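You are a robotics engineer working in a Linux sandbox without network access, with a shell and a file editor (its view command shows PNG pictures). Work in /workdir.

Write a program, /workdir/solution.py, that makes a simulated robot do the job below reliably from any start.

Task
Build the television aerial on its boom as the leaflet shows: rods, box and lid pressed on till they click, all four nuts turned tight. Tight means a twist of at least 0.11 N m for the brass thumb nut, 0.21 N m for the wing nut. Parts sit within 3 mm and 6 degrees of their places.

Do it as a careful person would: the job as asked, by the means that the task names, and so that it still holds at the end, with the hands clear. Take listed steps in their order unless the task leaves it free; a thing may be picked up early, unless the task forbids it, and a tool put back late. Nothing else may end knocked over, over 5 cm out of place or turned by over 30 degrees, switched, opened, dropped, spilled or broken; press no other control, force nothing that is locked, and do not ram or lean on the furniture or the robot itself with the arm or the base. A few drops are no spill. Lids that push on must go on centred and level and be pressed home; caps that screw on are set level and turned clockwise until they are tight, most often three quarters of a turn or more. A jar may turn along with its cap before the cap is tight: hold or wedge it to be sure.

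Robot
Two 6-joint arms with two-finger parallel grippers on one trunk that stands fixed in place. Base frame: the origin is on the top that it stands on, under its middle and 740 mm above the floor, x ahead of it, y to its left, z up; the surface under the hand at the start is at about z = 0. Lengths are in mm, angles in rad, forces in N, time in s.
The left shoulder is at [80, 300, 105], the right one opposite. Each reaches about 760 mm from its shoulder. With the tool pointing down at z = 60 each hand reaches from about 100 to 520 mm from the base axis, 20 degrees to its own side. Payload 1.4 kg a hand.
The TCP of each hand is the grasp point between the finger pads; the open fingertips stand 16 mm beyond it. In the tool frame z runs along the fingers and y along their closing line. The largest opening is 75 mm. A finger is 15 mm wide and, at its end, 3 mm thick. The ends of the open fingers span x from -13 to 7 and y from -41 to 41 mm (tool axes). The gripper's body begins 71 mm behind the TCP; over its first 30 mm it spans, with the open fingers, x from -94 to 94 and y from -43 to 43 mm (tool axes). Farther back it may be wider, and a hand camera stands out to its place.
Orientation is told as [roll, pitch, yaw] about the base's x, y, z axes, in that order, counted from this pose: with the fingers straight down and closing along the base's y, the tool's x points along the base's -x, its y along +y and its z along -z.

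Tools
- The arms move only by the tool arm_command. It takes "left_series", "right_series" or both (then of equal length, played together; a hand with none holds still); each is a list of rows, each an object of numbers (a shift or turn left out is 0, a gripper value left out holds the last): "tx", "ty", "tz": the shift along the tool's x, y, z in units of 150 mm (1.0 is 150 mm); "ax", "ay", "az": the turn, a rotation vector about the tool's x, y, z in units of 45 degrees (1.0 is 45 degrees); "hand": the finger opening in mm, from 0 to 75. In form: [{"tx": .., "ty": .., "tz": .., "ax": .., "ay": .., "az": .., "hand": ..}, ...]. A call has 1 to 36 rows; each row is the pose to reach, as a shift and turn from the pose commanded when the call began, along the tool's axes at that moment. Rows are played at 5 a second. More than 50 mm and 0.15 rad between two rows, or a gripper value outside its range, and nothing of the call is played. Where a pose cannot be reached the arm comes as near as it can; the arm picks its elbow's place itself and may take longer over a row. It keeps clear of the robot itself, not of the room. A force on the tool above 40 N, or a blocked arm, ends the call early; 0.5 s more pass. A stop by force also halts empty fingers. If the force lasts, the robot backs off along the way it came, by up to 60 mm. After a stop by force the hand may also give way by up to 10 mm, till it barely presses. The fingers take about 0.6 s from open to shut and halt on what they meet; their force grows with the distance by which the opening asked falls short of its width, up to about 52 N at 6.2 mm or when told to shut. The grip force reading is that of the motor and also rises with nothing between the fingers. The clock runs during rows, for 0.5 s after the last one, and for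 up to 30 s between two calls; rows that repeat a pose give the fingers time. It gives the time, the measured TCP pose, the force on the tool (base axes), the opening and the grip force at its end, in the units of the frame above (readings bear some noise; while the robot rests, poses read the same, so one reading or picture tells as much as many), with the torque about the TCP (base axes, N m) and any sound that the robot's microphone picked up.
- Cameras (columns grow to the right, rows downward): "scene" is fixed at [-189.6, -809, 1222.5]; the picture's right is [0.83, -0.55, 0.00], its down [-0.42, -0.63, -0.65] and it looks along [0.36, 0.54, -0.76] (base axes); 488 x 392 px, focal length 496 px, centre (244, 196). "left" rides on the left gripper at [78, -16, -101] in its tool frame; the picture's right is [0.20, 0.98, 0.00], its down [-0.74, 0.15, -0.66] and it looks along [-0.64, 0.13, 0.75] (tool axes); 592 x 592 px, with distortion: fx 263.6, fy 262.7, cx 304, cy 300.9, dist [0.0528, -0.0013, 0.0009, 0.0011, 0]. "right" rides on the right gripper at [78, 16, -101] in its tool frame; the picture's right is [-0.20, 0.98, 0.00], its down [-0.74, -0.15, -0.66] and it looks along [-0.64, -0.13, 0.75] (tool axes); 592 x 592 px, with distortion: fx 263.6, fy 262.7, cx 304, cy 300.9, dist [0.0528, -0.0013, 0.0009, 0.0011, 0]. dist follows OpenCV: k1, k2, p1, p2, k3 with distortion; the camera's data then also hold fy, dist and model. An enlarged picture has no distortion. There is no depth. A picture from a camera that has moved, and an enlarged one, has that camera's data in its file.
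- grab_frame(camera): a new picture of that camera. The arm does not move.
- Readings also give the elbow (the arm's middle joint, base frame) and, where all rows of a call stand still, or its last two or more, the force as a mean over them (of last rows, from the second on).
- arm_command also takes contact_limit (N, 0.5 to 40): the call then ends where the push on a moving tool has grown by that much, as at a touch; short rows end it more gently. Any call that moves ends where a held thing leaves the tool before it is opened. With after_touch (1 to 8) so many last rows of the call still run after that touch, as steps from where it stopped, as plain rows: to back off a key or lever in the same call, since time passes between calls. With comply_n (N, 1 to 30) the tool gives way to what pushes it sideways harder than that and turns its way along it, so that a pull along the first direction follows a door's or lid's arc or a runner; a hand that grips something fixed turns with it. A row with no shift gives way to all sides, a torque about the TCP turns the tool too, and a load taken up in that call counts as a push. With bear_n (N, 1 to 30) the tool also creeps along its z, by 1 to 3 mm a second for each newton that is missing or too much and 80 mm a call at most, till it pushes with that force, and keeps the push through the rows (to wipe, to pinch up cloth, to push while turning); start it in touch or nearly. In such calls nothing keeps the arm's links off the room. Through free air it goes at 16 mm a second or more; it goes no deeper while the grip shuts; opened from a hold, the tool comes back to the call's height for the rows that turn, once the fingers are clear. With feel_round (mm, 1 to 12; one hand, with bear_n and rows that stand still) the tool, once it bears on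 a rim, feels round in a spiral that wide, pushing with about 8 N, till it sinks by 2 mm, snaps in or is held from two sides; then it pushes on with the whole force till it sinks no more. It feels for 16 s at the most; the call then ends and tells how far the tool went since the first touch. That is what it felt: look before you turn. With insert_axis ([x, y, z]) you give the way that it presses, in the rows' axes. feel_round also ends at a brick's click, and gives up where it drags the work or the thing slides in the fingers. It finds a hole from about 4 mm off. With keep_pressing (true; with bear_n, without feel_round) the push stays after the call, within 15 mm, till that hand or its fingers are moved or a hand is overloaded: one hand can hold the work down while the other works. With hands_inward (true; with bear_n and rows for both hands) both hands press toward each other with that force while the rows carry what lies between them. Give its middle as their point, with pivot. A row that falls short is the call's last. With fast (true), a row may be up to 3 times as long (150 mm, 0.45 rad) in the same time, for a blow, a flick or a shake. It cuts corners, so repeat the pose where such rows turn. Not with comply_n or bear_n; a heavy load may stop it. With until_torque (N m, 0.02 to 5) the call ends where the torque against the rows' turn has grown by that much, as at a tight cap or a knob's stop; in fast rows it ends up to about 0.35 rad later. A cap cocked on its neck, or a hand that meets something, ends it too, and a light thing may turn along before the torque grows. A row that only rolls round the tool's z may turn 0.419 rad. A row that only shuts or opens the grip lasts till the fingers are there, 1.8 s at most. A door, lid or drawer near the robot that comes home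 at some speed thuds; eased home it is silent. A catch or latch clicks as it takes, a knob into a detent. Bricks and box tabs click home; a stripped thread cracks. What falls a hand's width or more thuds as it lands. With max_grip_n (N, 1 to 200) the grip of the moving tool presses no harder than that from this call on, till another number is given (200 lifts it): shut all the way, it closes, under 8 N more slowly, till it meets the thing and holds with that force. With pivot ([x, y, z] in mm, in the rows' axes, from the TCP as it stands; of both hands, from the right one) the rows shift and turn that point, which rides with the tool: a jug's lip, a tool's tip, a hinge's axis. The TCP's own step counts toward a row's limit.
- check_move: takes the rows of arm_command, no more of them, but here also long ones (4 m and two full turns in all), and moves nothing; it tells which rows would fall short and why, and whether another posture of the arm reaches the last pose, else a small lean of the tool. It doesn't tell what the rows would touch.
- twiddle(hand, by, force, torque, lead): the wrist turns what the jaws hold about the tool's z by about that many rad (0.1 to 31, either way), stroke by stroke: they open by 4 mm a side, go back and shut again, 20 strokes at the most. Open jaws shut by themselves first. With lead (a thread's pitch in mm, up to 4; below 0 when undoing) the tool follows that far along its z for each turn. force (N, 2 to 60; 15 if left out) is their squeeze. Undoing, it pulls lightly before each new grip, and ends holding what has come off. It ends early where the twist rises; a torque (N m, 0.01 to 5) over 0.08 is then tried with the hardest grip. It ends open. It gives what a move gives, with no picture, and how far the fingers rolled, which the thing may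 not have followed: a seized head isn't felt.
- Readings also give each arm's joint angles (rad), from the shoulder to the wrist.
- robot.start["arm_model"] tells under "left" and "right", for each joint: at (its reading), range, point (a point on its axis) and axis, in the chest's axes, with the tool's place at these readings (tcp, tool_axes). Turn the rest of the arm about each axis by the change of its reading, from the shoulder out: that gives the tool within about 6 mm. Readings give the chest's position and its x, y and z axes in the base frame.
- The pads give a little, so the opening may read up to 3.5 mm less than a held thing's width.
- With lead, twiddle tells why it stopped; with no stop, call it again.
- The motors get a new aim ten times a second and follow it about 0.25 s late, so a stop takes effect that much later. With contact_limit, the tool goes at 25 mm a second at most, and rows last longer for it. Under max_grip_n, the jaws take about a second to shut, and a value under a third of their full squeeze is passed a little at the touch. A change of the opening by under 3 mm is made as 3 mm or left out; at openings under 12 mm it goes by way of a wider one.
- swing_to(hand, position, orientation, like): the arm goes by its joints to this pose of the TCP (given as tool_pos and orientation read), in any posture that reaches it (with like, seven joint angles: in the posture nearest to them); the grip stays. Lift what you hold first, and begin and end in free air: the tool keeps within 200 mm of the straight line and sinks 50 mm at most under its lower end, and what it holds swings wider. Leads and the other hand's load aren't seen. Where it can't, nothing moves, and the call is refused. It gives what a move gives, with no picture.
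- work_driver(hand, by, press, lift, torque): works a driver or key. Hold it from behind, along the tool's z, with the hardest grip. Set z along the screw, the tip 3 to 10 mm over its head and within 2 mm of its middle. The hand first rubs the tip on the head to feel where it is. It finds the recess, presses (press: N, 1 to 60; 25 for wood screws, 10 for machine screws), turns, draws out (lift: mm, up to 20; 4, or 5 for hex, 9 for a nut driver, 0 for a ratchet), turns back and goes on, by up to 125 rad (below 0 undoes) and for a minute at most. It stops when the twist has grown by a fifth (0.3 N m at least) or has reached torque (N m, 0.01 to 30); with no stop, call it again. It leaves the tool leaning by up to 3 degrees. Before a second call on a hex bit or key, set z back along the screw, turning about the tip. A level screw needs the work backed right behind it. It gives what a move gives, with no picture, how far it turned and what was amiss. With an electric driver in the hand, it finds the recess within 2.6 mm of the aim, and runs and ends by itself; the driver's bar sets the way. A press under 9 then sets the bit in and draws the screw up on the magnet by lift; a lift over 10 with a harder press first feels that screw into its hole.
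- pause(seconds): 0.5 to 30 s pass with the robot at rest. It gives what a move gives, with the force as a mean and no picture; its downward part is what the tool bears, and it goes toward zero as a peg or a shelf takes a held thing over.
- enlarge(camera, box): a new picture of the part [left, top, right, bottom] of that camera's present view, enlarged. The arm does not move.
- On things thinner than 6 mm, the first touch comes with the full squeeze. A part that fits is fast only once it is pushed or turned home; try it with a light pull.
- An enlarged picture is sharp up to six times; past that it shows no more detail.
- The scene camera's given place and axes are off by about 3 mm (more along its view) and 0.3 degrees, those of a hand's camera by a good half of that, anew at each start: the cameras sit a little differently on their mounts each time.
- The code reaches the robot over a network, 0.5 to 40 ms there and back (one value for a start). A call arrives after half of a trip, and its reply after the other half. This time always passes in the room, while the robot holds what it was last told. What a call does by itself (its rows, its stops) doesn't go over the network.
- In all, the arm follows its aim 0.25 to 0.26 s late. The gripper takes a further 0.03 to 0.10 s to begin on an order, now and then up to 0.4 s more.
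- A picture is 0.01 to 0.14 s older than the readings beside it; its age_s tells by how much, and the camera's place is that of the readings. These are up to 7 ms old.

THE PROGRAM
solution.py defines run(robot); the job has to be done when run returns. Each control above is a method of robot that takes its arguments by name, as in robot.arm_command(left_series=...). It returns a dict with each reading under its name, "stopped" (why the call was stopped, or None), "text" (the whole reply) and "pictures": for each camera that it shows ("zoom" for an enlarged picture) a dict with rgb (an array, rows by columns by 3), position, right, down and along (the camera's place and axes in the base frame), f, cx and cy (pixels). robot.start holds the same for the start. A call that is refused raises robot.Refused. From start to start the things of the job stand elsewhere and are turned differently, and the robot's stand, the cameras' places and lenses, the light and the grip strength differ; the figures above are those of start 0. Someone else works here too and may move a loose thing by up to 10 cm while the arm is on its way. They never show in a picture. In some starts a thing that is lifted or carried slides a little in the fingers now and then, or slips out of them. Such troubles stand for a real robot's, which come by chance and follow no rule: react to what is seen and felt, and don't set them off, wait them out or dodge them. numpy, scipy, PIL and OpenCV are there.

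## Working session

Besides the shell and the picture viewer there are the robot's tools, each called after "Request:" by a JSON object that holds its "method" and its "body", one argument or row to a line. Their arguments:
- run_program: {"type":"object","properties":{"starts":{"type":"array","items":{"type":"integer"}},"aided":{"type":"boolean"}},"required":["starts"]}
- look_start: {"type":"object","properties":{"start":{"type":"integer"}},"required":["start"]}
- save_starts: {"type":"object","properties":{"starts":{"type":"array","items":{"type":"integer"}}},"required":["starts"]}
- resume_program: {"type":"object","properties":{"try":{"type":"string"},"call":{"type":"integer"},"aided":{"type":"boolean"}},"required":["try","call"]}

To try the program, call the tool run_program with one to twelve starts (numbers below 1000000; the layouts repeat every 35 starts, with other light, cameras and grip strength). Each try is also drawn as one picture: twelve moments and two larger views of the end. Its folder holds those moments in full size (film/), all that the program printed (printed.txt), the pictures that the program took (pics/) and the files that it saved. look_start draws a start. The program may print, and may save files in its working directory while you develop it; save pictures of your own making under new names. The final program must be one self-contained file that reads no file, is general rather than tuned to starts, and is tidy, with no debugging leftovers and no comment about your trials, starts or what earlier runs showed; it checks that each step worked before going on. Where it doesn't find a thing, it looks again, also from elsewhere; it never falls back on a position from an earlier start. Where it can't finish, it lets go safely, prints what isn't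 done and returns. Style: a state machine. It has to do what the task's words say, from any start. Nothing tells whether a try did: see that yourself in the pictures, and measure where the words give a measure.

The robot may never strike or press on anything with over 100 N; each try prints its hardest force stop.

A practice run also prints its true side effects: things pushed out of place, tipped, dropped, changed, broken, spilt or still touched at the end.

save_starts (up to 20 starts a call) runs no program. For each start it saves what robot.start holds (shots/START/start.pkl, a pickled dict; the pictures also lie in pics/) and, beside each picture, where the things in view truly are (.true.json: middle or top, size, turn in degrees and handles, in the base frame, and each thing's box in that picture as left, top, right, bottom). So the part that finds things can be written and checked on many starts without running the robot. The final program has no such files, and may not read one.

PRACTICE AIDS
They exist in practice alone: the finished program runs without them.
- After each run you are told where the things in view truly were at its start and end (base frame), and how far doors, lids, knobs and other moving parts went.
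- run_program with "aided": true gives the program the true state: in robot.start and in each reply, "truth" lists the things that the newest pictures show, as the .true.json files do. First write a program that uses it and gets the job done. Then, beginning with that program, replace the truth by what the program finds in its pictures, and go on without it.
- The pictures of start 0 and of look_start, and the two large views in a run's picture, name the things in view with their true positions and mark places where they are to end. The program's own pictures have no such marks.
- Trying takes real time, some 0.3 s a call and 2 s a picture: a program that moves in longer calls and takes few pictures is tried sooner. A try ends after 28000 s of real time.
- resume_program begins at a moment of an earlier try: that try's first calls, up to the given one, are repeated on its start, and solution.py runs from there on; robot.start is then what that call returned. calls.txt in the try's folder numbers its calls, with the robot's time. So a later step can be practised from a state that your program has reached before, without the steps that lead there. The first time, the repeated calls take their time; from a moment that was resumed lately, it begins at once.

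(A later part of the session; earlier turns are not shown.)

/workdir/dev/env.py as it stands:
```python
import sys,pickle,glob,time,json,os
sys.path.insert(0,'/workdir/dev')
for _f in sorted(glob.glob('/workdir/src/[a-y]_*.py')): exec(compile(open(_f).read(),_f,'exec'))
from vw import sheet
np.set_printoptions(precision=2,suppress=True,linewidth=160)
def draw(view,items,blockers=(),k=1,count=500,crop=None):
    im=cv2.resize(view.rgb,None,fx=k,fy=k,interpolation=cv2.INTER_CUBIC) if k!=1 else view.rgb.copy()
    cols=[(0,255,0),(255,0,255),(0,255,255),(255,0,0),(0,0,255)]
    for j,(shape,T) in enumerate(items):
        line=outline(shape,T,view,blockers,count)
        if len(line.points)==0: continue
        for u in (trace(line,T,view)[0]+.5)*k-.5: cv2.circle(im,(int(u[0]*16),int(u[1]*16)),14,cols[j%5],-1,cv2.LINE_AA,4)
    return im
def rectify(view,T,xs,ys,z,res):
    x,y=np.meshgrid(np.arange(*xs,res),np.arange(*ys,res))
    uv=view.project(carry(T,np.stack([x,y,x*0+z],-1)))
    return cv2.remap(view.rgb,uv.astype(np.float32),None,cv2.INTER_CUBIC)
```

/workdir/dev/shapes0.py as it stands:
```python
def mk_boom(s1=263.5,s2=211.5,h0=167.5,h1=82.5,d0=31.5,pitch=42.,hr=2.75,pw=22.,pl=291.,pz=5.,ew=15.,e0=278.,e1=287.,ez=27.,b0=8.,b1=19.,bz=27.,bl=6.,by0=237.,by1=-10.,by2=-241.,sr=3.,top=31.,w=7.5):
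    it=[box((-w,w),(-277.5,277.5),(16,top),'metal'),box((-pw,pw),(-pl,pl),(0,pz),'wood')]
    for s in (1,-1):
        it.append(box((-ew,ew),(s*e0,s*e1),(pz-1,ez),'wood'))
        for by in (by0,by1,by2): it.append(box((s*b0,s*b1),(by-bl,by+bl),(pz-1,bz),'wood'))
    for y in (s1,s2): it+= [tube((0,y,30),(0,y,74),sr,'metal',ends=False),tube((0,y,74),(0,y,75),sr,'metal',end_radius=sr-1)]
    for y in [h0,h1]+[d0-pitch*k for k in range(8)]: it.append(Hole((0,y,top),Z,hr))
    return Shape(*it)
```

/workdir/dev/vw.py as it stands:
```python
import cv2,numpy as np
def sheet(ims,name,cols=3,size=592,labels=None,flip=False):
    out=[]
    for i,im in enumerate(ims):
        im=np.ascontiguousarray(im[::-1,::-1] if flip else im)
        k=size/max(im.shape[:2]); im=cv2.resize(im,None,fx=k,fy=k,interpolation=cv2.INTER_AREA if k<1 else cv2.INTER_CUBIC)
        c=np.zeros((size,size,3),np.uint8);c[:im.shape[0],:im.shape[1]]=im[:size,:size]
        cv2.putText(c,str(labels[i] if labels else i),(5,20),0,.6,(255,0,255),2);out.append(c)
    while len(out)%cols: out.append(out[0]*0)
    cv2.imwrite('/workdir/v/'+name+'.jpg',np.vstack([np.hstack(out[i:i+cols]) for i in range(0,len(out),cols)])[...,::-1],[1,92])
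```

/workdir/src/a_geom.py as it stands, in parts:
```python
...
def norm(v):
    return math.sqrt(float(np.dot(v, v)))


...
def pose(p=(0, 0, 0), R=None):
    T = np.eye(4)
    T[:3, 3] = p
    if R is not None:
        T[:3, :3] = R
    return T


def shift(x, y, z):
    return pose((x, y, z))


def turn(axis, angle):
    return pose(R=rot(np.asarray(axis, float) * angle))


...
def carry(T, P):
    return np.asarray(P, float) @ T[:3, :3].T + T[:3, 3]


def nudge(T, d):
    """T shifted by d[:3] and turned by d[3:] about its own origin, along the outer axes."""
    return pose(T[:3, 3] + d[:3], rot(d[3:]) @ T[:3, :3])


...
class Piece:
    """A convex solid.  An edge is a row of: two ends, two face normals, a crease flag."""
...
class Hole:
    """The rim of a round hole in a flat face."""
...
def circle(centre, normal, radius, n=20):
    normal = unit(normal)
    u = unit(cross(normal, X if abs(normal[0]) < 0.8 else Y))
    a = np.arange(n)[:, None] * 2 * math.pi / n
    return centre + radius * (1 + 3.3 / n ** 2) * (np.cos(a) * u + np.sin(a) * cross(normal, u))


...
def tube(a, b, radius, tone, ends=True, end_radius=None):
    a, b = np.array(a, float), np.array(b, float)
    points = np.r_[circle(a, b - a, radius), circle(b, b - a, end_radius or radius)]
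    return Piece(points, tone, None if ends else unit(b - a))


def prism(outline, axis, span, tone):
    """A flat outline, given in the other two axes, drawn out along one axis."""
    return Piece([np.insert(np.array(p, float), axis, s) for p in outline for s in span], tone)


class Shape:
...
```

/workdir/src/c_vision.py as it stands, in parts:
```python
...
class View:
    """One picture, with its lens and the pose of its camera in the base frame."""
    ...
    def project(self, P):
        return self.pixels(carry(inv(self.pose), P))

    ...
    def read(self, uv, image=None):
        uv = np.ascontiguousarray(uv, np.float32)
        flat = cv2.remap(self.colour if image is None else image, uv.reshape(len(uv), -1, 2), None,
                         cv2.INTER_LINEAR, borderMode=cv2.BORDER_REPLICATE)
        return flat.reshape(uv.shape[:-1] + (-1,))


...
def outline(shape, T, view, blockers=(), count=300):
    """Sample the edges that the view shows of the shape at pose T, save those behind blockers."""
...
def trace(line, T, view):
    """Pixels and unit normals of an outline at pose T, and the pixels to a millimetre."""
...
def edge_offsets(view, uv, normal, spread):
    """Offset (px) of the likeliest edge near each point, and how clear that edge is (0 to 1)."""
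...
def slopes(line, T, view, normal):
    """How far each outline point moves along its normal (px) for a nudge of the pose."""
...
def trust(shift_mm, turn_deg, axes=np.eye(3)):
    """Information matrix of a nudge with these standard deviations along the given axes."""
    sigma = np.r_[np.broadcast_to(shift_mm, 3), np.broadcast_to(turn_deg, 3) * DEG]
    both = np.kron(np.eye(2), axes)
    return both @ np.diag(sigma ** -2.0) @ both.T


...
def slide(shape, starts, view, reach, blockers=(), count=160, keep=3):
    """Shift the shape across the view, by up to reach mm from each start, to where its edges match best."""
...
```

View /workdir/v/a.jpg

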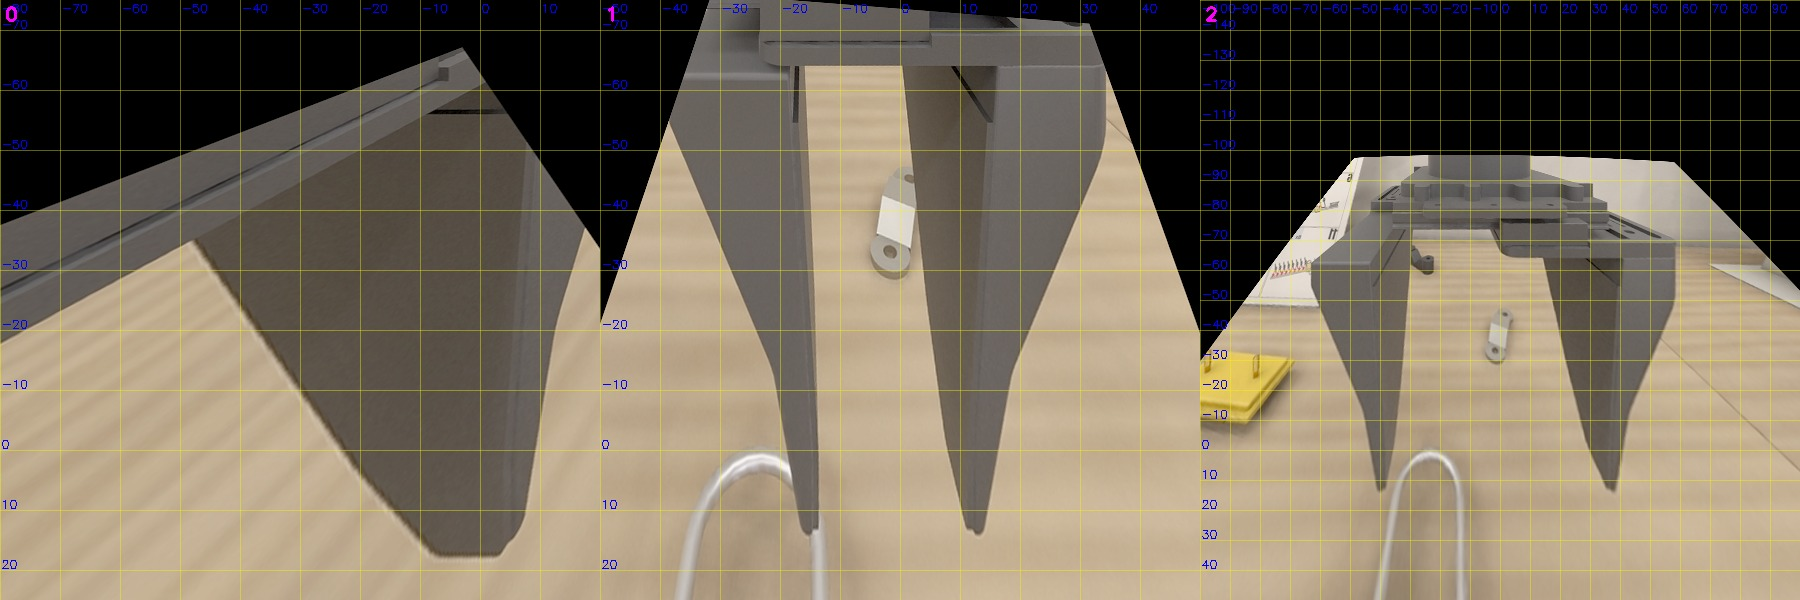

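```bash
cd /workdir; cat >> dev/shapes0.py <<'EOF'
def mk_rod(half=64.,tone='black',bw=12.,bh=15.,r=1.8,l0=7.8,l1=11.8,ly=7.,cz=3.,cx=1.5,pr=2.4,pl=6.,tz=5.,tr=3.,cl=5.,cr=3.2):
    it=[box((-bw,bw),(-8,8),(0,bh),tone,r),tube((0,0,1),(0,0,-pl+1),pr,tone,ends=False),tube((0,0,-pl+1),(0,0,-pl),pr,tone,end_radius=pr-1)]
    for s in (1,-1):
        it+=[prism([(s*l0,0),(s*l1,0),(s*l1,bh-27),(s*(l0+cx),bh-27),(s*l0,bh-27+cz)],1,(-ly,ly),tone),tube((s*11,0,tz),(s*(half-cl),0,tz),tr,'metal',ends=False),tube((s*(half-cl),0,tz),(s*half,0,tz),cr,tone)]
    return Shape(*it)
def mk_block(hy=26.,hr=3.3,w=10.,top=20.,vy=13.,vz=8.,ey=22.):
    it=[]
    for s in (1,-1):
        it+=[tube((0,s*hy,0),(0,s*hy,22),36-hy,'black'),Hole((0,s*hy,22),Z,hr),prism([(0,0),(s*ey,0),(s*ey,top),(s*vy,top),(0,vz)],0,(-w,w),'black')]
    return Shape(*it)
def mk_strap(hy=26.,hr=3.3,w=9.,t=4.,ty=6.5,tz=13.5,y0=16.,y1=18.,z1=3.,iy=5.5):
    it=[prism([(-ty,16),(ty,16),(iy,tz),(-iy,tz)],0,(-w,w),'steel')]
    for s in (1,-1):
        it+=[tube((0,s*hy,0),(0,s*hy,t),36-hy,'steel'),Hole((0,s*hy,t),Z,hr),prism([(s*ty,16),(s*iy,tz),(s*y0,.5),(s*y1,z1)],0,(-w,w),'steel')]
    return Shape(*it)
def mk_wing(r0=6.,r1=5.5,h=10.,t=1.6,a0=5.,az=1.,bz=13.,c0=10.,d0=5.,dz=11.,hr=3.,cr=4.):
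    it=[tube((0,0,0),(0,0,h),r0,'steel',end_radius=r1),Hole((0,0,0),-Z,cr),Hole((0,0,h),Z,hr)]
    for s in (1,-1): it.append(prism([(s*a0,az),(s*15,bz),(s*15,22),(s*c0,22),(s*d0,dz)],1,(-t,t),'steel'))
    return Shape(*it)
def mk_thumb(r=7.,hr=2.,c=.5):
    return Shape(Piece(np.r_[circle((0,0,0),Z,r),circle((0,0,17-c),Z,r),circle((0,0,17),Z,r-c)],'brass'),Hole((0,0,17),Z,hr))
def mk_base(f0=0.,f1=2.,px=36.,py=18.5,pz=7.,sx=22.,sr=2.,r=1.5):
    it=[box((-38.5,38.5),(-21.5,21.5),(f0,f1),'yellow'),box((-px,px),(-py,py),(f1-2,pz),'yellow',r)]
    for s in (1,-1): it+=[tube((s*sx,0,pz),(s*sx,0,25),sr,'brass',ends=False),tube((s*sx,0,25),(s*sx,0,26),sr,'brass',end_radius=sr-.8),box((s*7.8,s*11.8),(-18,18),(-12,0),'yellow')]
    return Shape(*it)
def mk_lid(x=38.5,y=21.5,h=35.):
    return Shape(box((-x,x),(-y,y),(0,h),'yellow'))
def mk_board(t=1.6,hx=22.,hr=2.6,cx=6.,cy=6.5,cz=12.5,r=2.,wx=2.8,wy=7.):
    return Shape(box((-29,29),(-11,11),(0,t),'green'),Hole((hx,0,t),Z,hr),Hole((-hx,0,t),Z,hr),box((-cx,cx),(-cy,cy),(t-1,cz),'black',r),box((-wx,wx),(-wy,wy),(t,13),'copper',1.))
def mk_dipole(ex=22.,er=7.,hr=2.4,et=2.,ez=10.,tz=10.,tr=2.5,dy=35.,bw=12.,by=7.,r=1.8,half=104.):
    it=[box((-bw,bw),(-by,by),(0,28),'black',r)];R=dy/2;cx=half-tr-R
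    for s in (1,-1):
        path=[(s*(bw-1),0,tz)]+[(s*(cx+R*np.sin(a)),-R+R*np.cos(a),tz) for a in np.linspace(0,np.pi,9)]+[(s*(ex+er-1),-dy,tz)]
        it+=[tube(a,b,tr,'metal',ends=False) for a,b in zip(path,path[1:])]
        it+=[tube((s*ex,-dy,ez-et),(s*ex,-dy,ez+et),er,'metal'),Hole((s*ex,-dy,ez+et),Z,hr)]
    return Shape(*it)
def mk_fingers(g=75.,tz=16.,x0=3.,x1=-7.,fx=5.5,fz=12.,bx=-19.,bz=3.,kz=-13.,kx=-31.,t0=2.5,t1=6.,t2=21.,i1=.2,i2=2.,ux=-58.,k0=5.5,u0=5.5):
    it=[]
    for s in (1,-1):
        def ring(z,xa,xb,ya,yb): return [(x,s*(g/2+y),z) for x in (xa,xb) for y in (ya,yb)]
        it.append(Piece(ring(tz,x0,x1,0,t0)+[(fx,s*g/2,fz),(fx,s*(g/2+t0+(t1-t0)*(tz-fz)/(tz-kz)),fz),(bx,s*g/2,bz)]+ring(kz,k0,kx,i1,t1),'black',creases=False))
        it.append(Piece(ring(kz+1,k0,kx+.7,i1,t1-.4)+ring(-50,u0,ux,i2,t2),'black',creases=False))
    return Shape(*it)
EOF
cat > dev/pfit.py <<'EOF'
import inspect
def tool_pose(r,s): return pose(r[s+'_tool_pos'],Rotation.from_euler('xyz',r[s+'_orientation']).as_matrix()@DOWN)
def nearest(shape,P,W):
    a,b=shape.edges[:,:3],shape.edges[:,3:6];d=b-a;L=(d*d).sum(1)+1e-12
    t=np.clip(((P@d.T)-(a*d).sum(1))/L,0,1)
    Q=a[None]+t[...,None]*d[None]
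    dist=np.linalg.norm(Q-P[:,None],axis=2)+.05*(1-np.abs(W@(d/np.sqrt(L)[:,None]).T))
    return Q[np.arange(len(P)),dist.argmin(1)]
def pfit(mk,obs,spreads=(1.2,1,.8,.6,.4,.3,.2,.2,.15),fixed=(),sig=1.5,count=400,**init):
    """obs: list of dict(views,T,prior,E,kw,block)"""
    par={k:p.default for k,p in inspect.signature(mk).parameters.items()};par.update(init)
    names=[k for k in par if isinstance(par[k],float) and k not in fixed];p0=np.array([par[k] for k in names])
    for sp in spreads:
        cache={}
        def sh(k,kw):
            key=(k,str(kw))
            if key not in cache: cache[key]=mk(**{**par,**kw,**({k:par[k]+.03} if k else {})})
            return cache[key]
        H=np.eye(len(names))/sig**2;g=(p0-[par[k] for k in names])/sig**2;back=[];sc=[]
        for o in obs:
            S=sh(None,o.get('kw',{}));T=o['T'];A=o['prior'].copy();a=o['prior']@gap(T,o.get('E',T));Bm=np.zeros((6,len(names)))
            for v in o['views']:
                line=outline(S,T,v,o.get('block',()),count)
                if len(line.points)<5: continue
                uv,n,scale=trace(line,T,v);w=np.hypot(sp*scale,.7);off,clear=edge_offsets(v,uv,n,w)
                J=slopes(line,T,v,n);gm=J[:,:3]@T[:3,:3]
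                Jp=np.stack([np.einsum('ij,ij->i',gm,nearest(sh(k,o.get('kw',{})),line.points,line.ways)-line.points)/.03 for k in names],1)
                Jp=np.clip(Jp,-2.5*scale[:,None],2.5*scale[:,None])
                wt=clear/(1+(off/(1.5*w))**2)**2/(np.hypot(.06*scale,.25)**2*count/100)
                A+=(J.T*wt)@J;a+=J.T@(wt*off);Bm+=(J.T*wt)@Jp;H+=(Jp.T*wt)@Jp;g+=Jp.T@(wt*off)
                o['score']=np.mean(clear*(abs(off)<1.2*w));sc.append(o['score'])
            Ai=np.linalg.inv(A);H-=Bm.T@Ai@Bm;g-=Bm.T@Ai@a;back.append((Ai,a,Bm))
        d=np.linalg.solve(H,g)
        for k,x in zip(names,d): par[k]+=float(x)
        for o,(Ai,a,Bm) in zip(obs,back): o['T']=nudge(o['T'],Ai@(a-Bm@d))
    sd=np.sqrt(np.diag(np.linalg.inv(H)))
    print(mk.__name__,'score %.2f'%np.mean(sc),', '.join(f'{k}={par[k]:.2f}'+('?' if s>.2 else '') for k,s in zip(names,sd)))
    return par
EOF
cat > dev/t3.py <<'EOF'
for f in('env','shapes0','pfit'): exec(open(f'/workdir/dev/{f}.py').read())
L=pickle.load(open('runs/008_start0/log.pkl','rb'))
def up(x,y,z,yaw): return shift(x,y,z)@turn(Z,yaw*DEG)
lie=lambda x,y,yaw,s: up(x,y,8,yaw+90)@turn(X,s*np.pi/2)@shift(0,0,-1.5)
wl=lambda x,y,yaw,s: up(x,y,5,yaw)@turn(X,s*108*DEG)@shift(0,0,-11)
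jobs=[(mk_block,[(0,[up(227,440,0,176+90)])],{}),(mk_strap,[(1,[up(687,407,0,54+90)])],{}),
 (mk_dipole,[(2,[up(476,504,11,-149+90+k)@turn(X,14*DEG)@shift(0,17.5,-14) for k in(0,180)])],{}),
 (mk_base,[(3,[up(457,291,12,-83+90)])],{}),(mk_lid,[(4,[up(494,162,0,69+90)])],{}),
 (mk_wing,[(5,[wl(412,167,132,s) for s in(1,-1)]),(11,[wl(487,-127,-158,s) for s in(1,-1)])],{}),(mk_board,[(6,[up(478,52,0,-87+90)])],{}),
 (mk_thumb,[(10,[up(484,-77,0,0)])],{}),
 (mk_rod,[(12,[lie(331,-394,36,s) for s in(1,-1)]),(13,[lie(444,-271,22,s) for s in(1,-1)]),(7,[lie(160,204,-6,s) for s in(1,-1)])],{})]
ims=[];OUT={}
for mk,items,kw in jobs:
    if len(sys.argv)>1 and mk.__name__[3:] not in sys.argv: continue
    obs=[]
    for i,Ts in items:
        kw={'half':115.} if i==7 else {}
        S=mk(**kw)
        for l in L[3*i:3*i+3]:
            v=View(l[4]['pictures']['zoom'])
            c=slide(S,[T@turn(Z,0) for T in Ts for _ in [0]]+[nudge(T,np.r_[0,0,0,0,0,a*DEG]) for T in Ts for a in(-5,5)],v,28)
            if not c or c[0][0]<.2: print('skip',i);continue
            pr=trust(15,5);f=fit(S,c[0][1],[v],pr,spreads=(2.5,2,1.5,1,.6,.4))
            obs.append(dict(views=[v],T=f.pose,E=c[0][1],prior=pr,kw=kw))
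    par=pfit(mk,obs,fixed=('half',)+(('x','y','h') if 0 else ()))
    for o in obs[:2]:
        S=mk(**{**par,**o['kw']});v=o['views'][0];im=draw(v,[(S,o['T'])],count=400)
        uv=v.project(carry(o['T'],S.points));lo=np.maximum(uv.min(0)-15,0).astype(int);hi=(uv.max(0)+15).astype(int)
        ims.append(im[lo[1]:hi[1],lo[0]:hi[0]])
sheet(ims,'a',6,330,flip=True)
EOF
time python3 dev/t3.py
```

```text
mk_block score 0.87 hy=26.03, hr=3.41, w=8.99, top=20.09, vy=14.01, vz=6.93, ey=21.25
mk_strap score 0.76 hy=25.98, hr=3.41, w=9.07, t=4.04, ty=8.04, tz=12.03, y0=18.57, y1=19.03, z1=3.86, iy=7.86
mk_dipole score 0.73 ex=22.39, er=6.83, hr=1.96, et=0.04, ez=14.87, tz=12.00, tr=1.45, dy=36.72, bw=11.90, by=7.02, r=1.55
mk_base score 0.60 f0=0.70?, f1=2.77?, px=35.46, py=18.26, pz=9.64?, sx=22.07, sr=1.84, r=-0.40?
mk_lid score 0.90 x=38.58?, y=21.45?, h=34.38?
mk_wing score 0.74 r0=5.63, r1=5.40, h=8.98, t=-0.00, a0=4.35?, az=2.61?, bz=12.98, c0=8.91, d0=4.69, dz=10.90, hr=3.91?, cr=3.23
mk_board score 0.87 t=0.30, hx=22.04, hr=2.46, cx=5.87, cy=7.32, cz=12.86, r=3.01, wx=2.65, wy=7.18
skip 10
mk_thumb score 0.88 r=7.46, hr=2.00?, c=-0.03
mk_rod score 0.82 bw=11.91, bh=15.87, r=1.72, l0=7.79, l1=12.13, ly=7.84, cz=3.04, cx=1.52, pr=2.40, pl=5.95, tz=4.94, tr=2.95, cl=2.59, cr=3.14
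real	0m36.688s
user	0m42.370s
sys	0m4.768s
```

View /workdir/v/a.jpg

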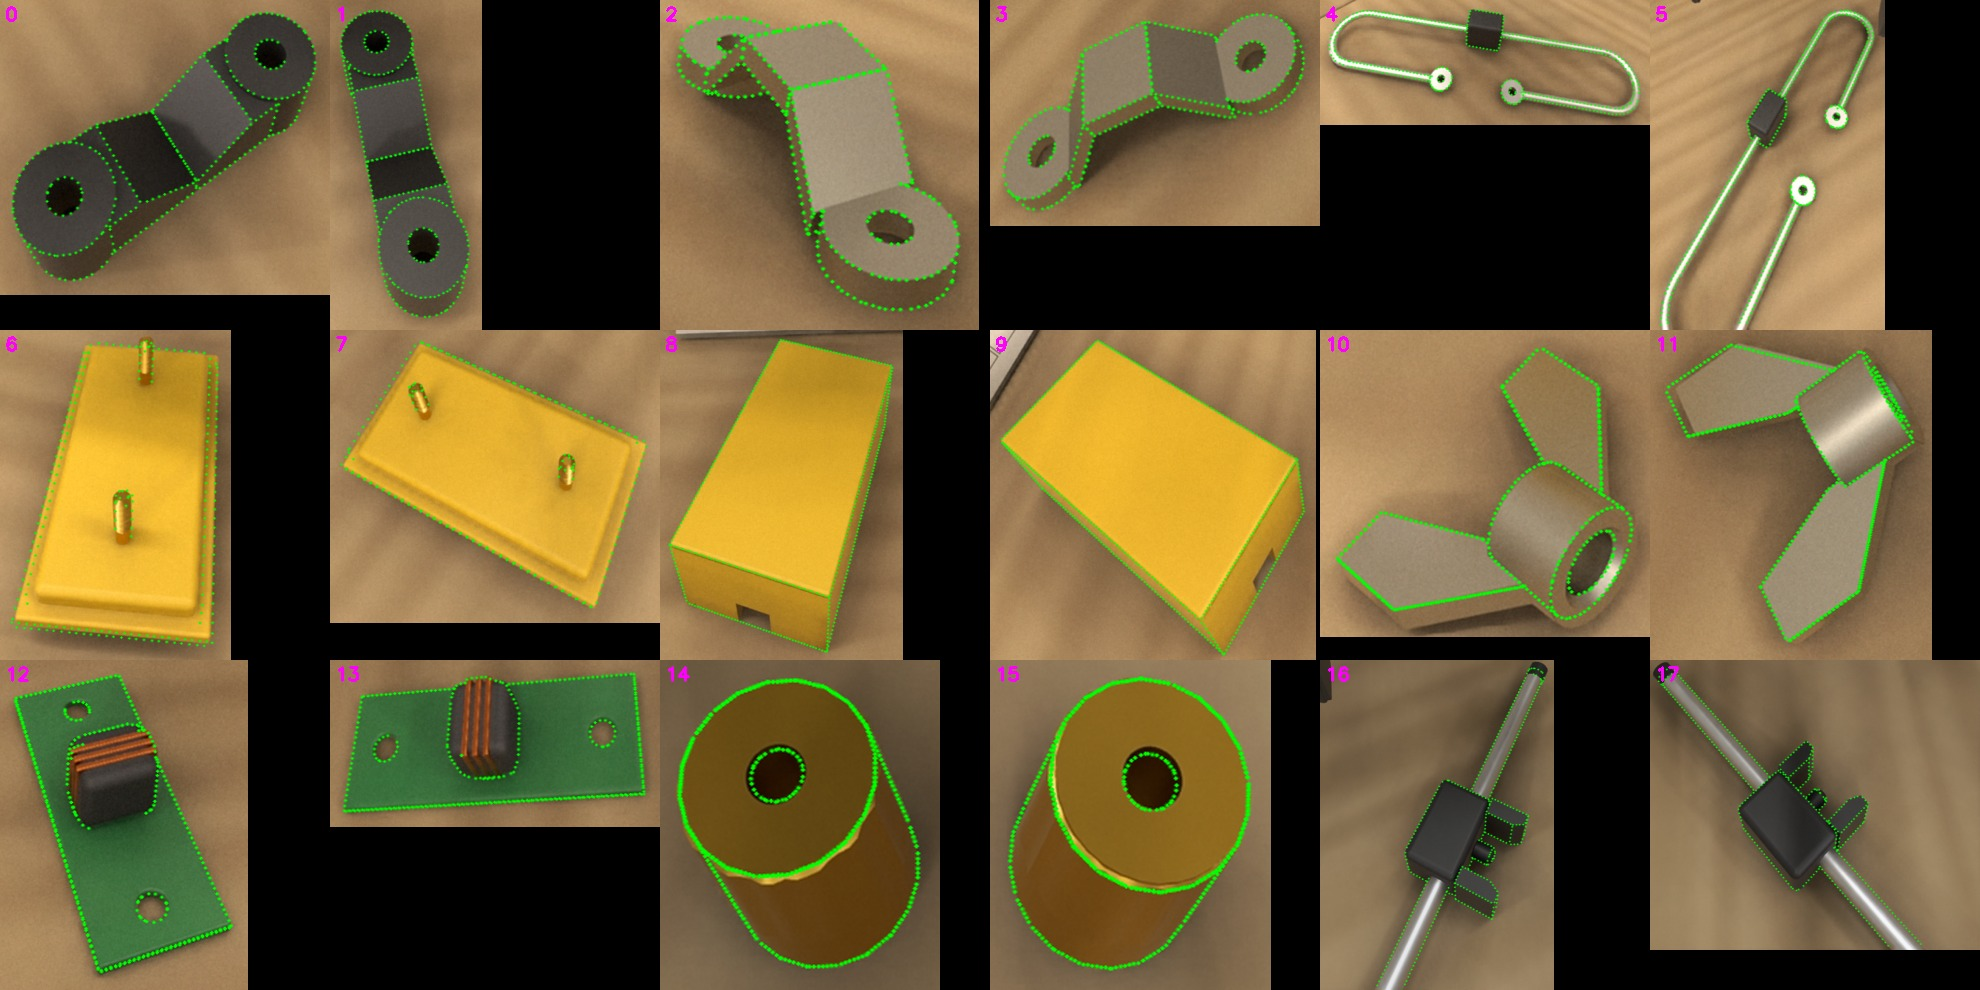

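```bash
cd /workdir
cat > dev/t4.py <<'EOF'
src=open('/workdir/dev/t3.py').read().split('ims=[];OUT')[0];exec(src)
INIT={'mk_rod':(dict(bh=16.,ly=7.8,l1=12.,cl=5.),('half','bh')),'mk_wing':(dict(r0=6.,r1=5.4,h=9.,t=1.5,a0=4.5,az=2.,c0=9.,d0=4.7,cr=3.2),('t',)),
'mk_dipole':(dict(ex=22.,er=7.,hr=2.4,et=1.5,ez=12.,tz=12.,tr=2.5,dy=35.),('half','et','tr')),'mk_board':(dict(t=1.6,hr=2.5,cx=6.,cy=7.,cz=12.6,r=2.5),('t',)),
'mk_base':(dict(f0=0.,f1=2.,px=35.5,py=18.5,pz=8.),('f0','r')),'mk_thumb':(dict(hr=2.2),())}
ims=[]
for mk,items,kw in jobs:
    if mk.__name__ not in INIT: continue
    init,fixed=INIT[mk.__name__];obs=[]
    for i,Ts in items:
        kw={'half':115.} if i==7 else {}
        S=mk(**init,**kw)
        for l in L[3*i:3*i+3]:
            v=View(l[4]['pictures']['zoom'])
            c=slide(S,[nudge(T,np.r_[0,0,0,0,0,a*DEG]) for T in Ts for a in(-5,0,5)],v,28)
            if not c or c[0][0]<.2: print('skip',i);continue
            pr=trust(15,5);rng=np.random.default_rng(0)
            f=fit(S,c[0][1],[v],pr,spreads=(2.5,2,1.5,1,.6,.4,.2,.2))
            for k in range(14):
                f2=fit(S,nudge(f.pose,rng.normal(size=6)*[.8,.8,.8,.03,.03,.03]),[v],pr,expected=c[0][1],spreads=(.8,.6,.4,.3,.2,.2))
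                if f2.score>f.score: f=f2
            obs.append(dict(views=[v],T=f.pose,E=c[0][1],prior=pr,kw=kw))
    par=pfit(mk,obs,spreads=(.4,.4,.3,.3,.2,.2,.15,.15),fixed=fixed,**init)
    for o in obs[1:3]:
        S=mk(**{**par,**o['kw']});v=o['views'][0];im=draw(v,[(S,o['T'])],count=300,k=2)
        uv=2*v.project(carry(o['T'],S.points[np.abs(S.points[:,0])<70]));lo=np.maximum(uv.min(0)-15,0).astype(int);hi=(uv.max(0)+15).astype(int)
        ims.append(im[lo[1]:hi[1],lo[0]:hi[0]])
sheet(ims,'a',4,480,flip=True)
EOF
time python3 dev/t4.py
```

```text
mk_dipole score 0.53 ex=22.34, er=6.86, hr=1.96, ez=10.92, tz=9.98, dy=35.95, bw=11.78, by=6.74, r=1.77?
mk_base score 0.73 f1=1.82, px=34.85, py=17.76, pz=8.29, sx=22.06, sr=1.88
mk_wing score 0.76 r0=5.99, r1=5.90, h=9.06, a0=4.40?, az=2.48?, bz=12.97, c0=8.89, d0=4.68, dz=11.01, hr=5.14?, cr=4.03
mk_board score 0.82 hx=22.13, hr=2.53, cx=5.89, cy=7.35, cz=14.05, r=2.89, wx=3.39, wy=7.31
skip 10
mk_thumb score 0.85 r=7.74, hr=2.26, c=0.26
mk_rod score 0.81 bw=11.93, r=1.88, l0=7.78, l1=12.11, ly=7.90, cz=3.01, cx=1.51, pr=2.41, pl=5.85, tz=5.02, tr=2.95, cl=4.43, cr=3.11
real	0m31.030s
user	0m34.631s
sys	0m3.884s
```

View /workdir/v/a.jpg

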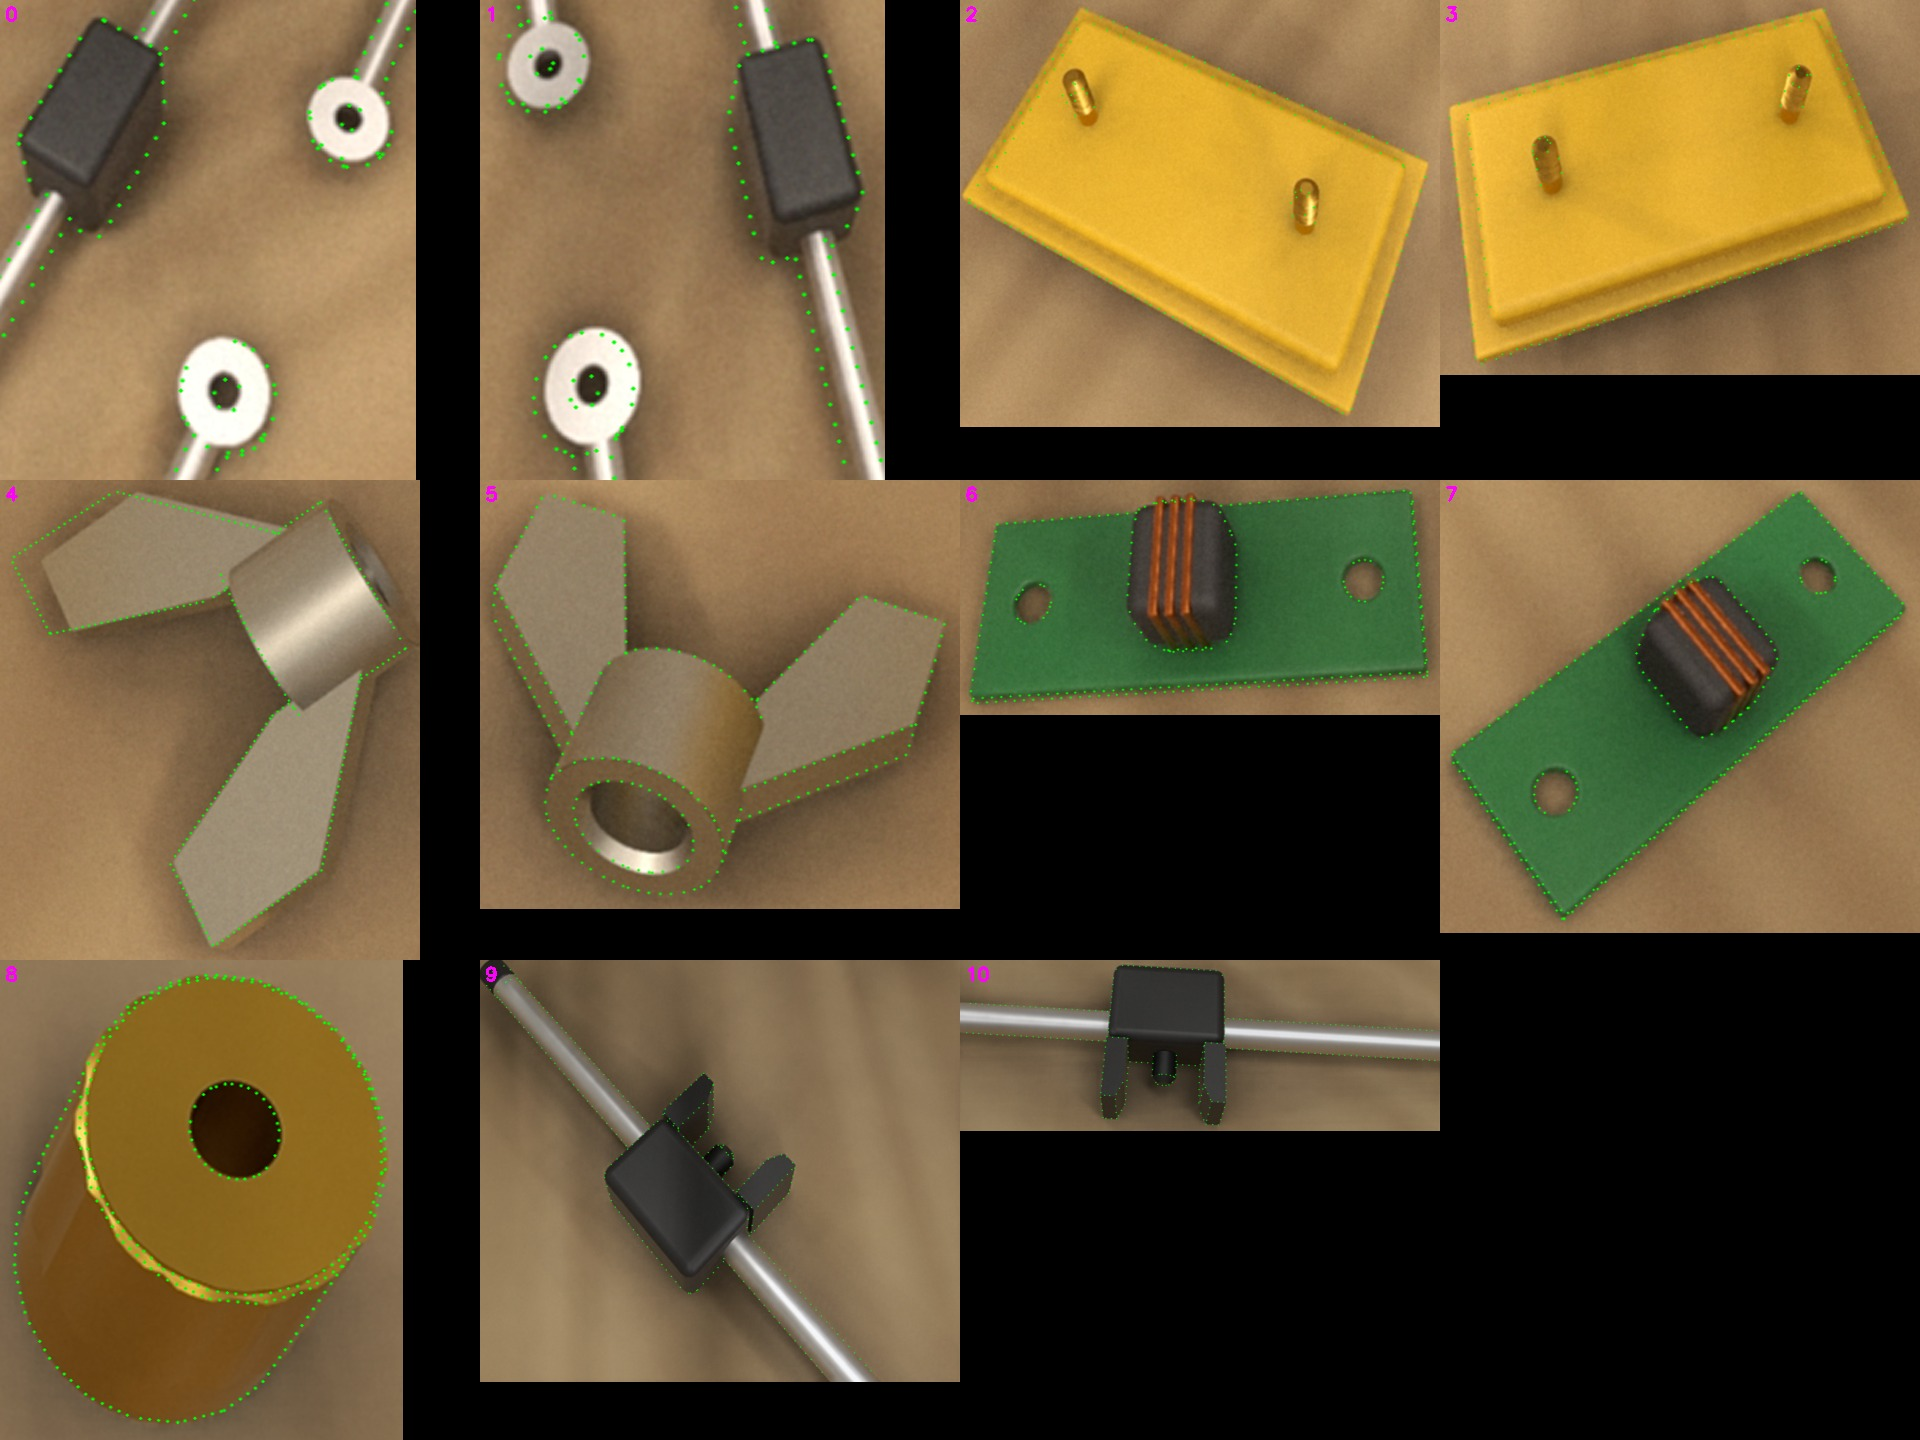

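```bash
cd /workdir; cat > dev/t5.py <<'EOF'
for f in('env','shapes0','pfit'): exec(open(f'/workdir/dev/{f}.py').read())
L=pickle.load(open('runs/009_start1/log.pkl','rb'))
obs=[]
for l in L:
    if l[0]=='finger':
        s=l[1];T=tool_pose(l[2],s)
        obs.append(dict(views=[View(l[4]['pictures']['zoom'])],T=T,E=T,prior=trust(3,.3),kw={'g':round(l[2][s+'_finger_gap'],1)}))
for k in range(20):
    st=pickle.load(open(f'shots/{k}/start.pkl','rb'))
    for s in('left','right'):
        T=tool_pose(st,s);obs.append(dict(views=[View(st['pictures'][s])],T=T,E=T,prior=trust(1.7,.2),kw={'g':75.}))
def mk_f(g=75.,tz=16.,x0=3.,x1=-7.,fx=5.5,fz=12.,bx=-19.,bz=3.,kz=-13.,kx=-31.,t0=2.5,t1=6.,t2=21.,i1=.2,i2=2.,ux=-58.,k0=5.5,u0=5.5):
    S=mk_fingers(**locals()); e=S.edges; keep=~((e[:,2]<-48)&(e[:,5]<-48)); S.edges=e[keep];S.tones=S.tones[keep]; return S
for o in obs:
    o['T']=fit(mk_f(**o['kw']),o['T'],o['views'],o['prior'],spreads=(2,1.5,1,.7)).pose
par=pfit(mk_f,obs,spreads=(1,.8,.6,.4,.3,.3,.2,.2),fixed=('g',),count=200)
D=np.array([gap(np.eye(4),inv(o['E'])@o['T']) for o in obs]);D[:,3:]/=DEG
print(D[:8]);print(D[8::2].mean(0),D[8::2].std(0));print(D[9::2].mean(0),D[9::2].std(0))
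C=np.array([(inv(o['T'])@o['views'][0].pose)[:3,3] for o in obs[8:]]);print('true cam',C[::2].mean(0),C[::2].std(0),C[1::2].mean(0),C[1::2].std(0))
C=np.array([(inv(o['E'])@o['views'][0].pose)[:3,3] for o in obs[8:]]);print('given cam',C[::2].mean(0),C[::2].std(0),C[1::2].mean(0),C[1::2].std(0))
sheet([draw(o['views'][0],[(mk_f(**{**par,**o['kw']}),o['T'])]) for o in (obs[0],obs[2],obs[5])],'a',3,592)
EOF
time python3 dev/t5.py
```

```text
mk_f score 0.76 tz=14.57, x0=5.57?, x1=-5.05?, fx=5.91?, fz=11.66?, bx=-17.34?, bz=0.91?, kz=-10.42, kx=-26.37?, t0=2.48, t1=7.00, t2=23.15, i1=0.40, i2=2.98, ux=-62.75?, k0=5.54?, u0=5.82?
[[-0.36 -1.14  0.47  0.11  0.46  0.15]
 [-0.13 -1.12  0.08  0.11  0.46  0.17]
 [ 0.03 -1.18 -0.48  0.05  0.21  0.25]
 [-2.96 -0.87  0.82  0.59 -0.94  3.51]
 [-2.13 -1.96  2.8  -0.23  0.3  -0.03]
 [-1.96 -1.84  2.4  -0.2   0.33  0.02]
 [-1.25 -1.64  0.88 -0.17  0.19  0.09]
 [-6.26 -2.7   5.28 -0.23 -0.63 -1.32]]
[ 0.05 -0.09  0.03 -0.02  0.1   0.07] [1.85 1.66 2.34 0.1  0.14 0.09]
[ 0.46 -0.15 -0.28 -0.12  0.07 -0.1 ] [1.75 1.42 1.45 0.13 0.08 0.08]
true cam [  77.99  -16.14 -101.5 ] [1.56 1.02 2.19] [  77.34   16.6  -100.89] [1.74 1.34 1.47]
given cam [  77.88  -16.19 -101.59] [1.28 1.22 0.17] [  77.7   16.1 -101.3] [0.39 0.4  0.14]
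real	0m6.664s
user	0m6.394s
sys	0m0.372s
```

View /workdir/v/a.jpg

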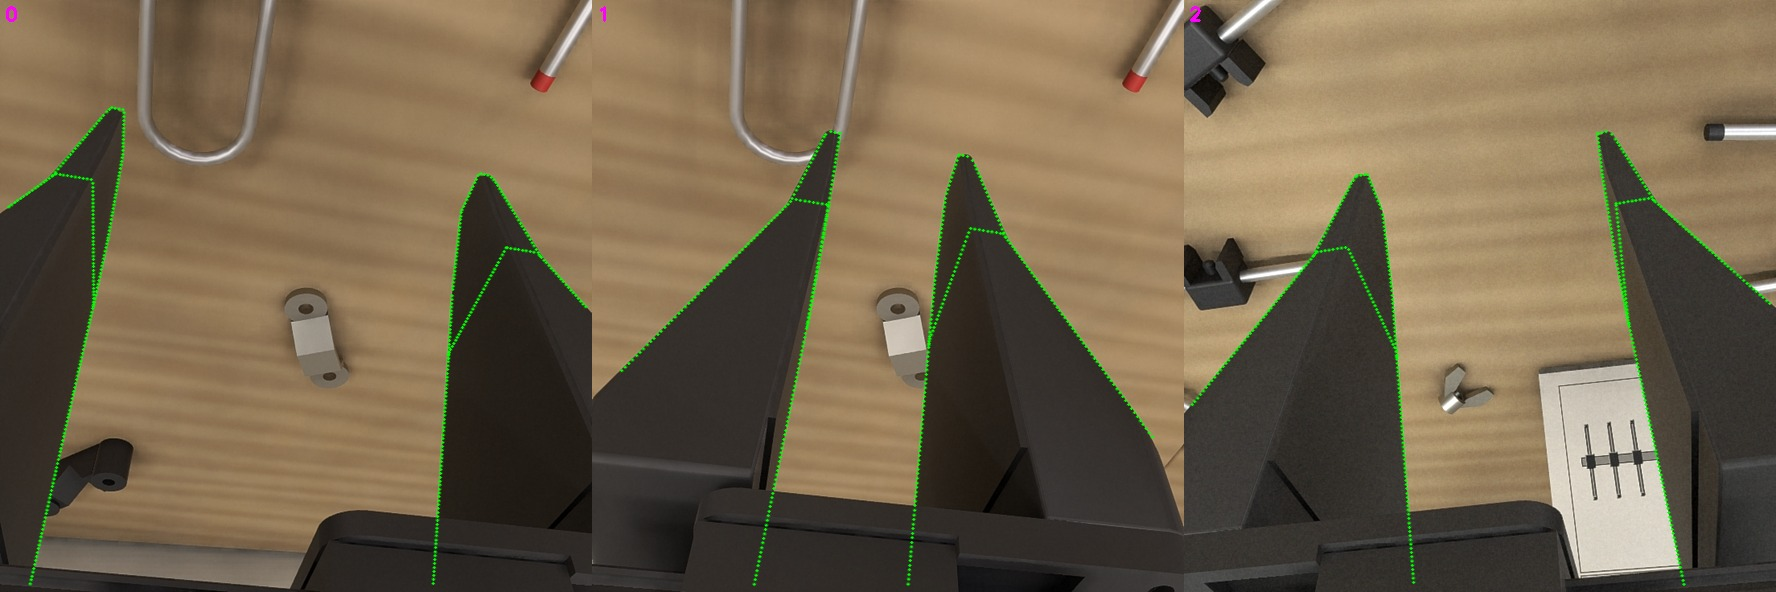

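```bash
cd /workdir; python3 - <<'EOF'
s=open('dev/pfit.py').read()
s=s.replace("""            for v in o['views']:
""","""            for vi,v in enumerate(o['views']):
                if 'kws' in o: o['kw']=o['kws'][vi];S=sh(None,o['kw'])
""")
open('dev/pfit.py','w').write(s)
s=open('dev/t5.py').read()
s=s.replace("for o in obs:\n    o['T']=fit","obs=[dict(obs[i],views=[o['views'][0] for o in obs[i:i+3]],kws=[o['kw'] for o in obs[i:i+3]]) for i in (0,4)]+obs[8:]\nfor o in obs:\n    o['T']=fit").replace("o['T'],o['views'],o['prior'],spreads","o['T'],o['views'][:1],o['prior'],spreads").replace("fixed=('g',)","fixed=('g','tz')")
s=s.replace("keep=~((e[:,2]<-48)&(e[:,5]<-48))","keep=~((e[:,2]<-48)&(e[:,5]<-48))&~((abs(e[:,2]-e[:,5])<.01)&(e[:,2]<0))")
s=s.split('D=np.array')[0]+"""
D=np.array([gap(np.eye(4),inv(o['E'])@o['T']) for o in obs]);D[:,3:]/=DEG
print(D[:2],D[4:6]);print(D[2:].mean(0),D[2:].std(0))
for o in obs[:2]:
  for v,kw in zip(o['views'],o['kws']): print(gap(np.eye(4),inv(o['E'])@fit(mk_f(**{**par,**kw}),o['E'],[v],trust(2,.2)).pose)[:3])
V=[l for l in L if l[0]=='view']
for s in('left','right'):
    C=np.array([gap(np.eye(4),inv(tool_pose(l[3],s))@View(l[4]['pictures'][s]).pose) for l in V if l[1]==s]);C[:,3:]/=DEG;print(s,C.mean(0),C.std(0))
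for k in range(8):
    st=pickle.load(open(f'shots/{k}/start.pkl','rb'));print([(gap(np.eye(4),inv(tool_pose(st,s))@View(st['pictures'][s]).pose)*[1,1,1,57.3,57.3,57.3]).round(1).tolist() for s in('left','right')],st['pictures']['left']['f'],st['pictures']['left']['cx'],st['pictures']['left']['dist'][0])
"""
open('dev/t5.py','w').write(s)
EOF
python3 dev/t5.py
```

```text
mk_f score 0.88 x0=5.54?, x1=-5.08?, fx=6.11?, fz=8.48?, bx=-17.30?, bz=2.44?, kz=-10.95, kx=-29.32?, t0=2.70, t1=7.34, t2=23.86, i1=0.79, i2=3.20, ux=-64.79?, k0=5.87?, u0=5.68?
[[-0.45 -1.31 -0.95 -0.13  0.34 -0.19]
 [-2.18 -1.88  1.34 -0.07  0.16  0.21]] [[-0.53 -1.14 -1.4  -0.06 -0.01 -0.04]
 [-2.56 -1.98  1.08 -0.02 -0.07  0.21]]
[ 0.12 -0.06 -1.36 -0.08  0.   -0.01] [1.9  1.56 2.64 0.12 0.13 0.1 ]
[-0.6  -1.18 -0.91]
[-0.53 -1.23 -1.07]
[-0.53 -1.35 -1.06]
[-2.37 -1.9   1.44]
[-2.25 -1.84  1.25]
[-2.12 -1.88  0.98]
left [  77.16  -15.42 -101.16  -34.31  -28.01   74.78] [0.85 1.09 0.47 0.06 0.05 0.04]
right [  77.56   15.86 -101.24  -29.46  -36.29   96.9 ] [0.37 0.23 0.19 0.05 0.05 0.03]
[[78.3, -14.4, -101.6, -34.3, -28.0, 74.7], [77.4, 16.3, -101.3, -29.5, -36.3, 96.8]] 263.6 304.0 0.0528
[[76.2, -16.0, -101.7, -34.4, -28.1, 74.8], [77.3, 15.8, -101.0, -29.5, -36.3, 97.0]] 263.6 304.0 0.0528
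[[79.0, -17.2, -101.7, -34.3, -27.9, 74.8], [78.3, 16.3, -101.3, -29.5, -36.2, 96.8]] 263.6 304.0 0.0528
[[75.9, -17.4, -101.8, -34.3, -27.8, 74.7], [78.0, 15.3, -101.2, -29.5, -36.2, 96.7]] 263.6 304.0 0.0528
[[78.5, -14.4, -101.7, -34.4, -28.0, 74.7], [77.7, 16.6, -101.3, -29.5, -36.2, 96.8]] 263.6 304.0 0.0528
[[78.0, -14.2, -101.7, -34.4, -27.9, 74.6], [77.3, 16.5, -101.4, -29.4, -36.2, 96.8]] 263.6 304.0 0.0528
[[78.0, -17.7, -101.6, -34.4, -27.9, 74.7], [78.2, 16.1, -101.2, -29.5, -36.3, 96.8]] 263.6 304.0 0.0528
[[79.5, -16.1, -101.6, -34.4, -28.1, 74.7], [77.9, 16.2, -101.0, -29.7, -36.3, 96.9]] 263.6 304.0 0.0528
```

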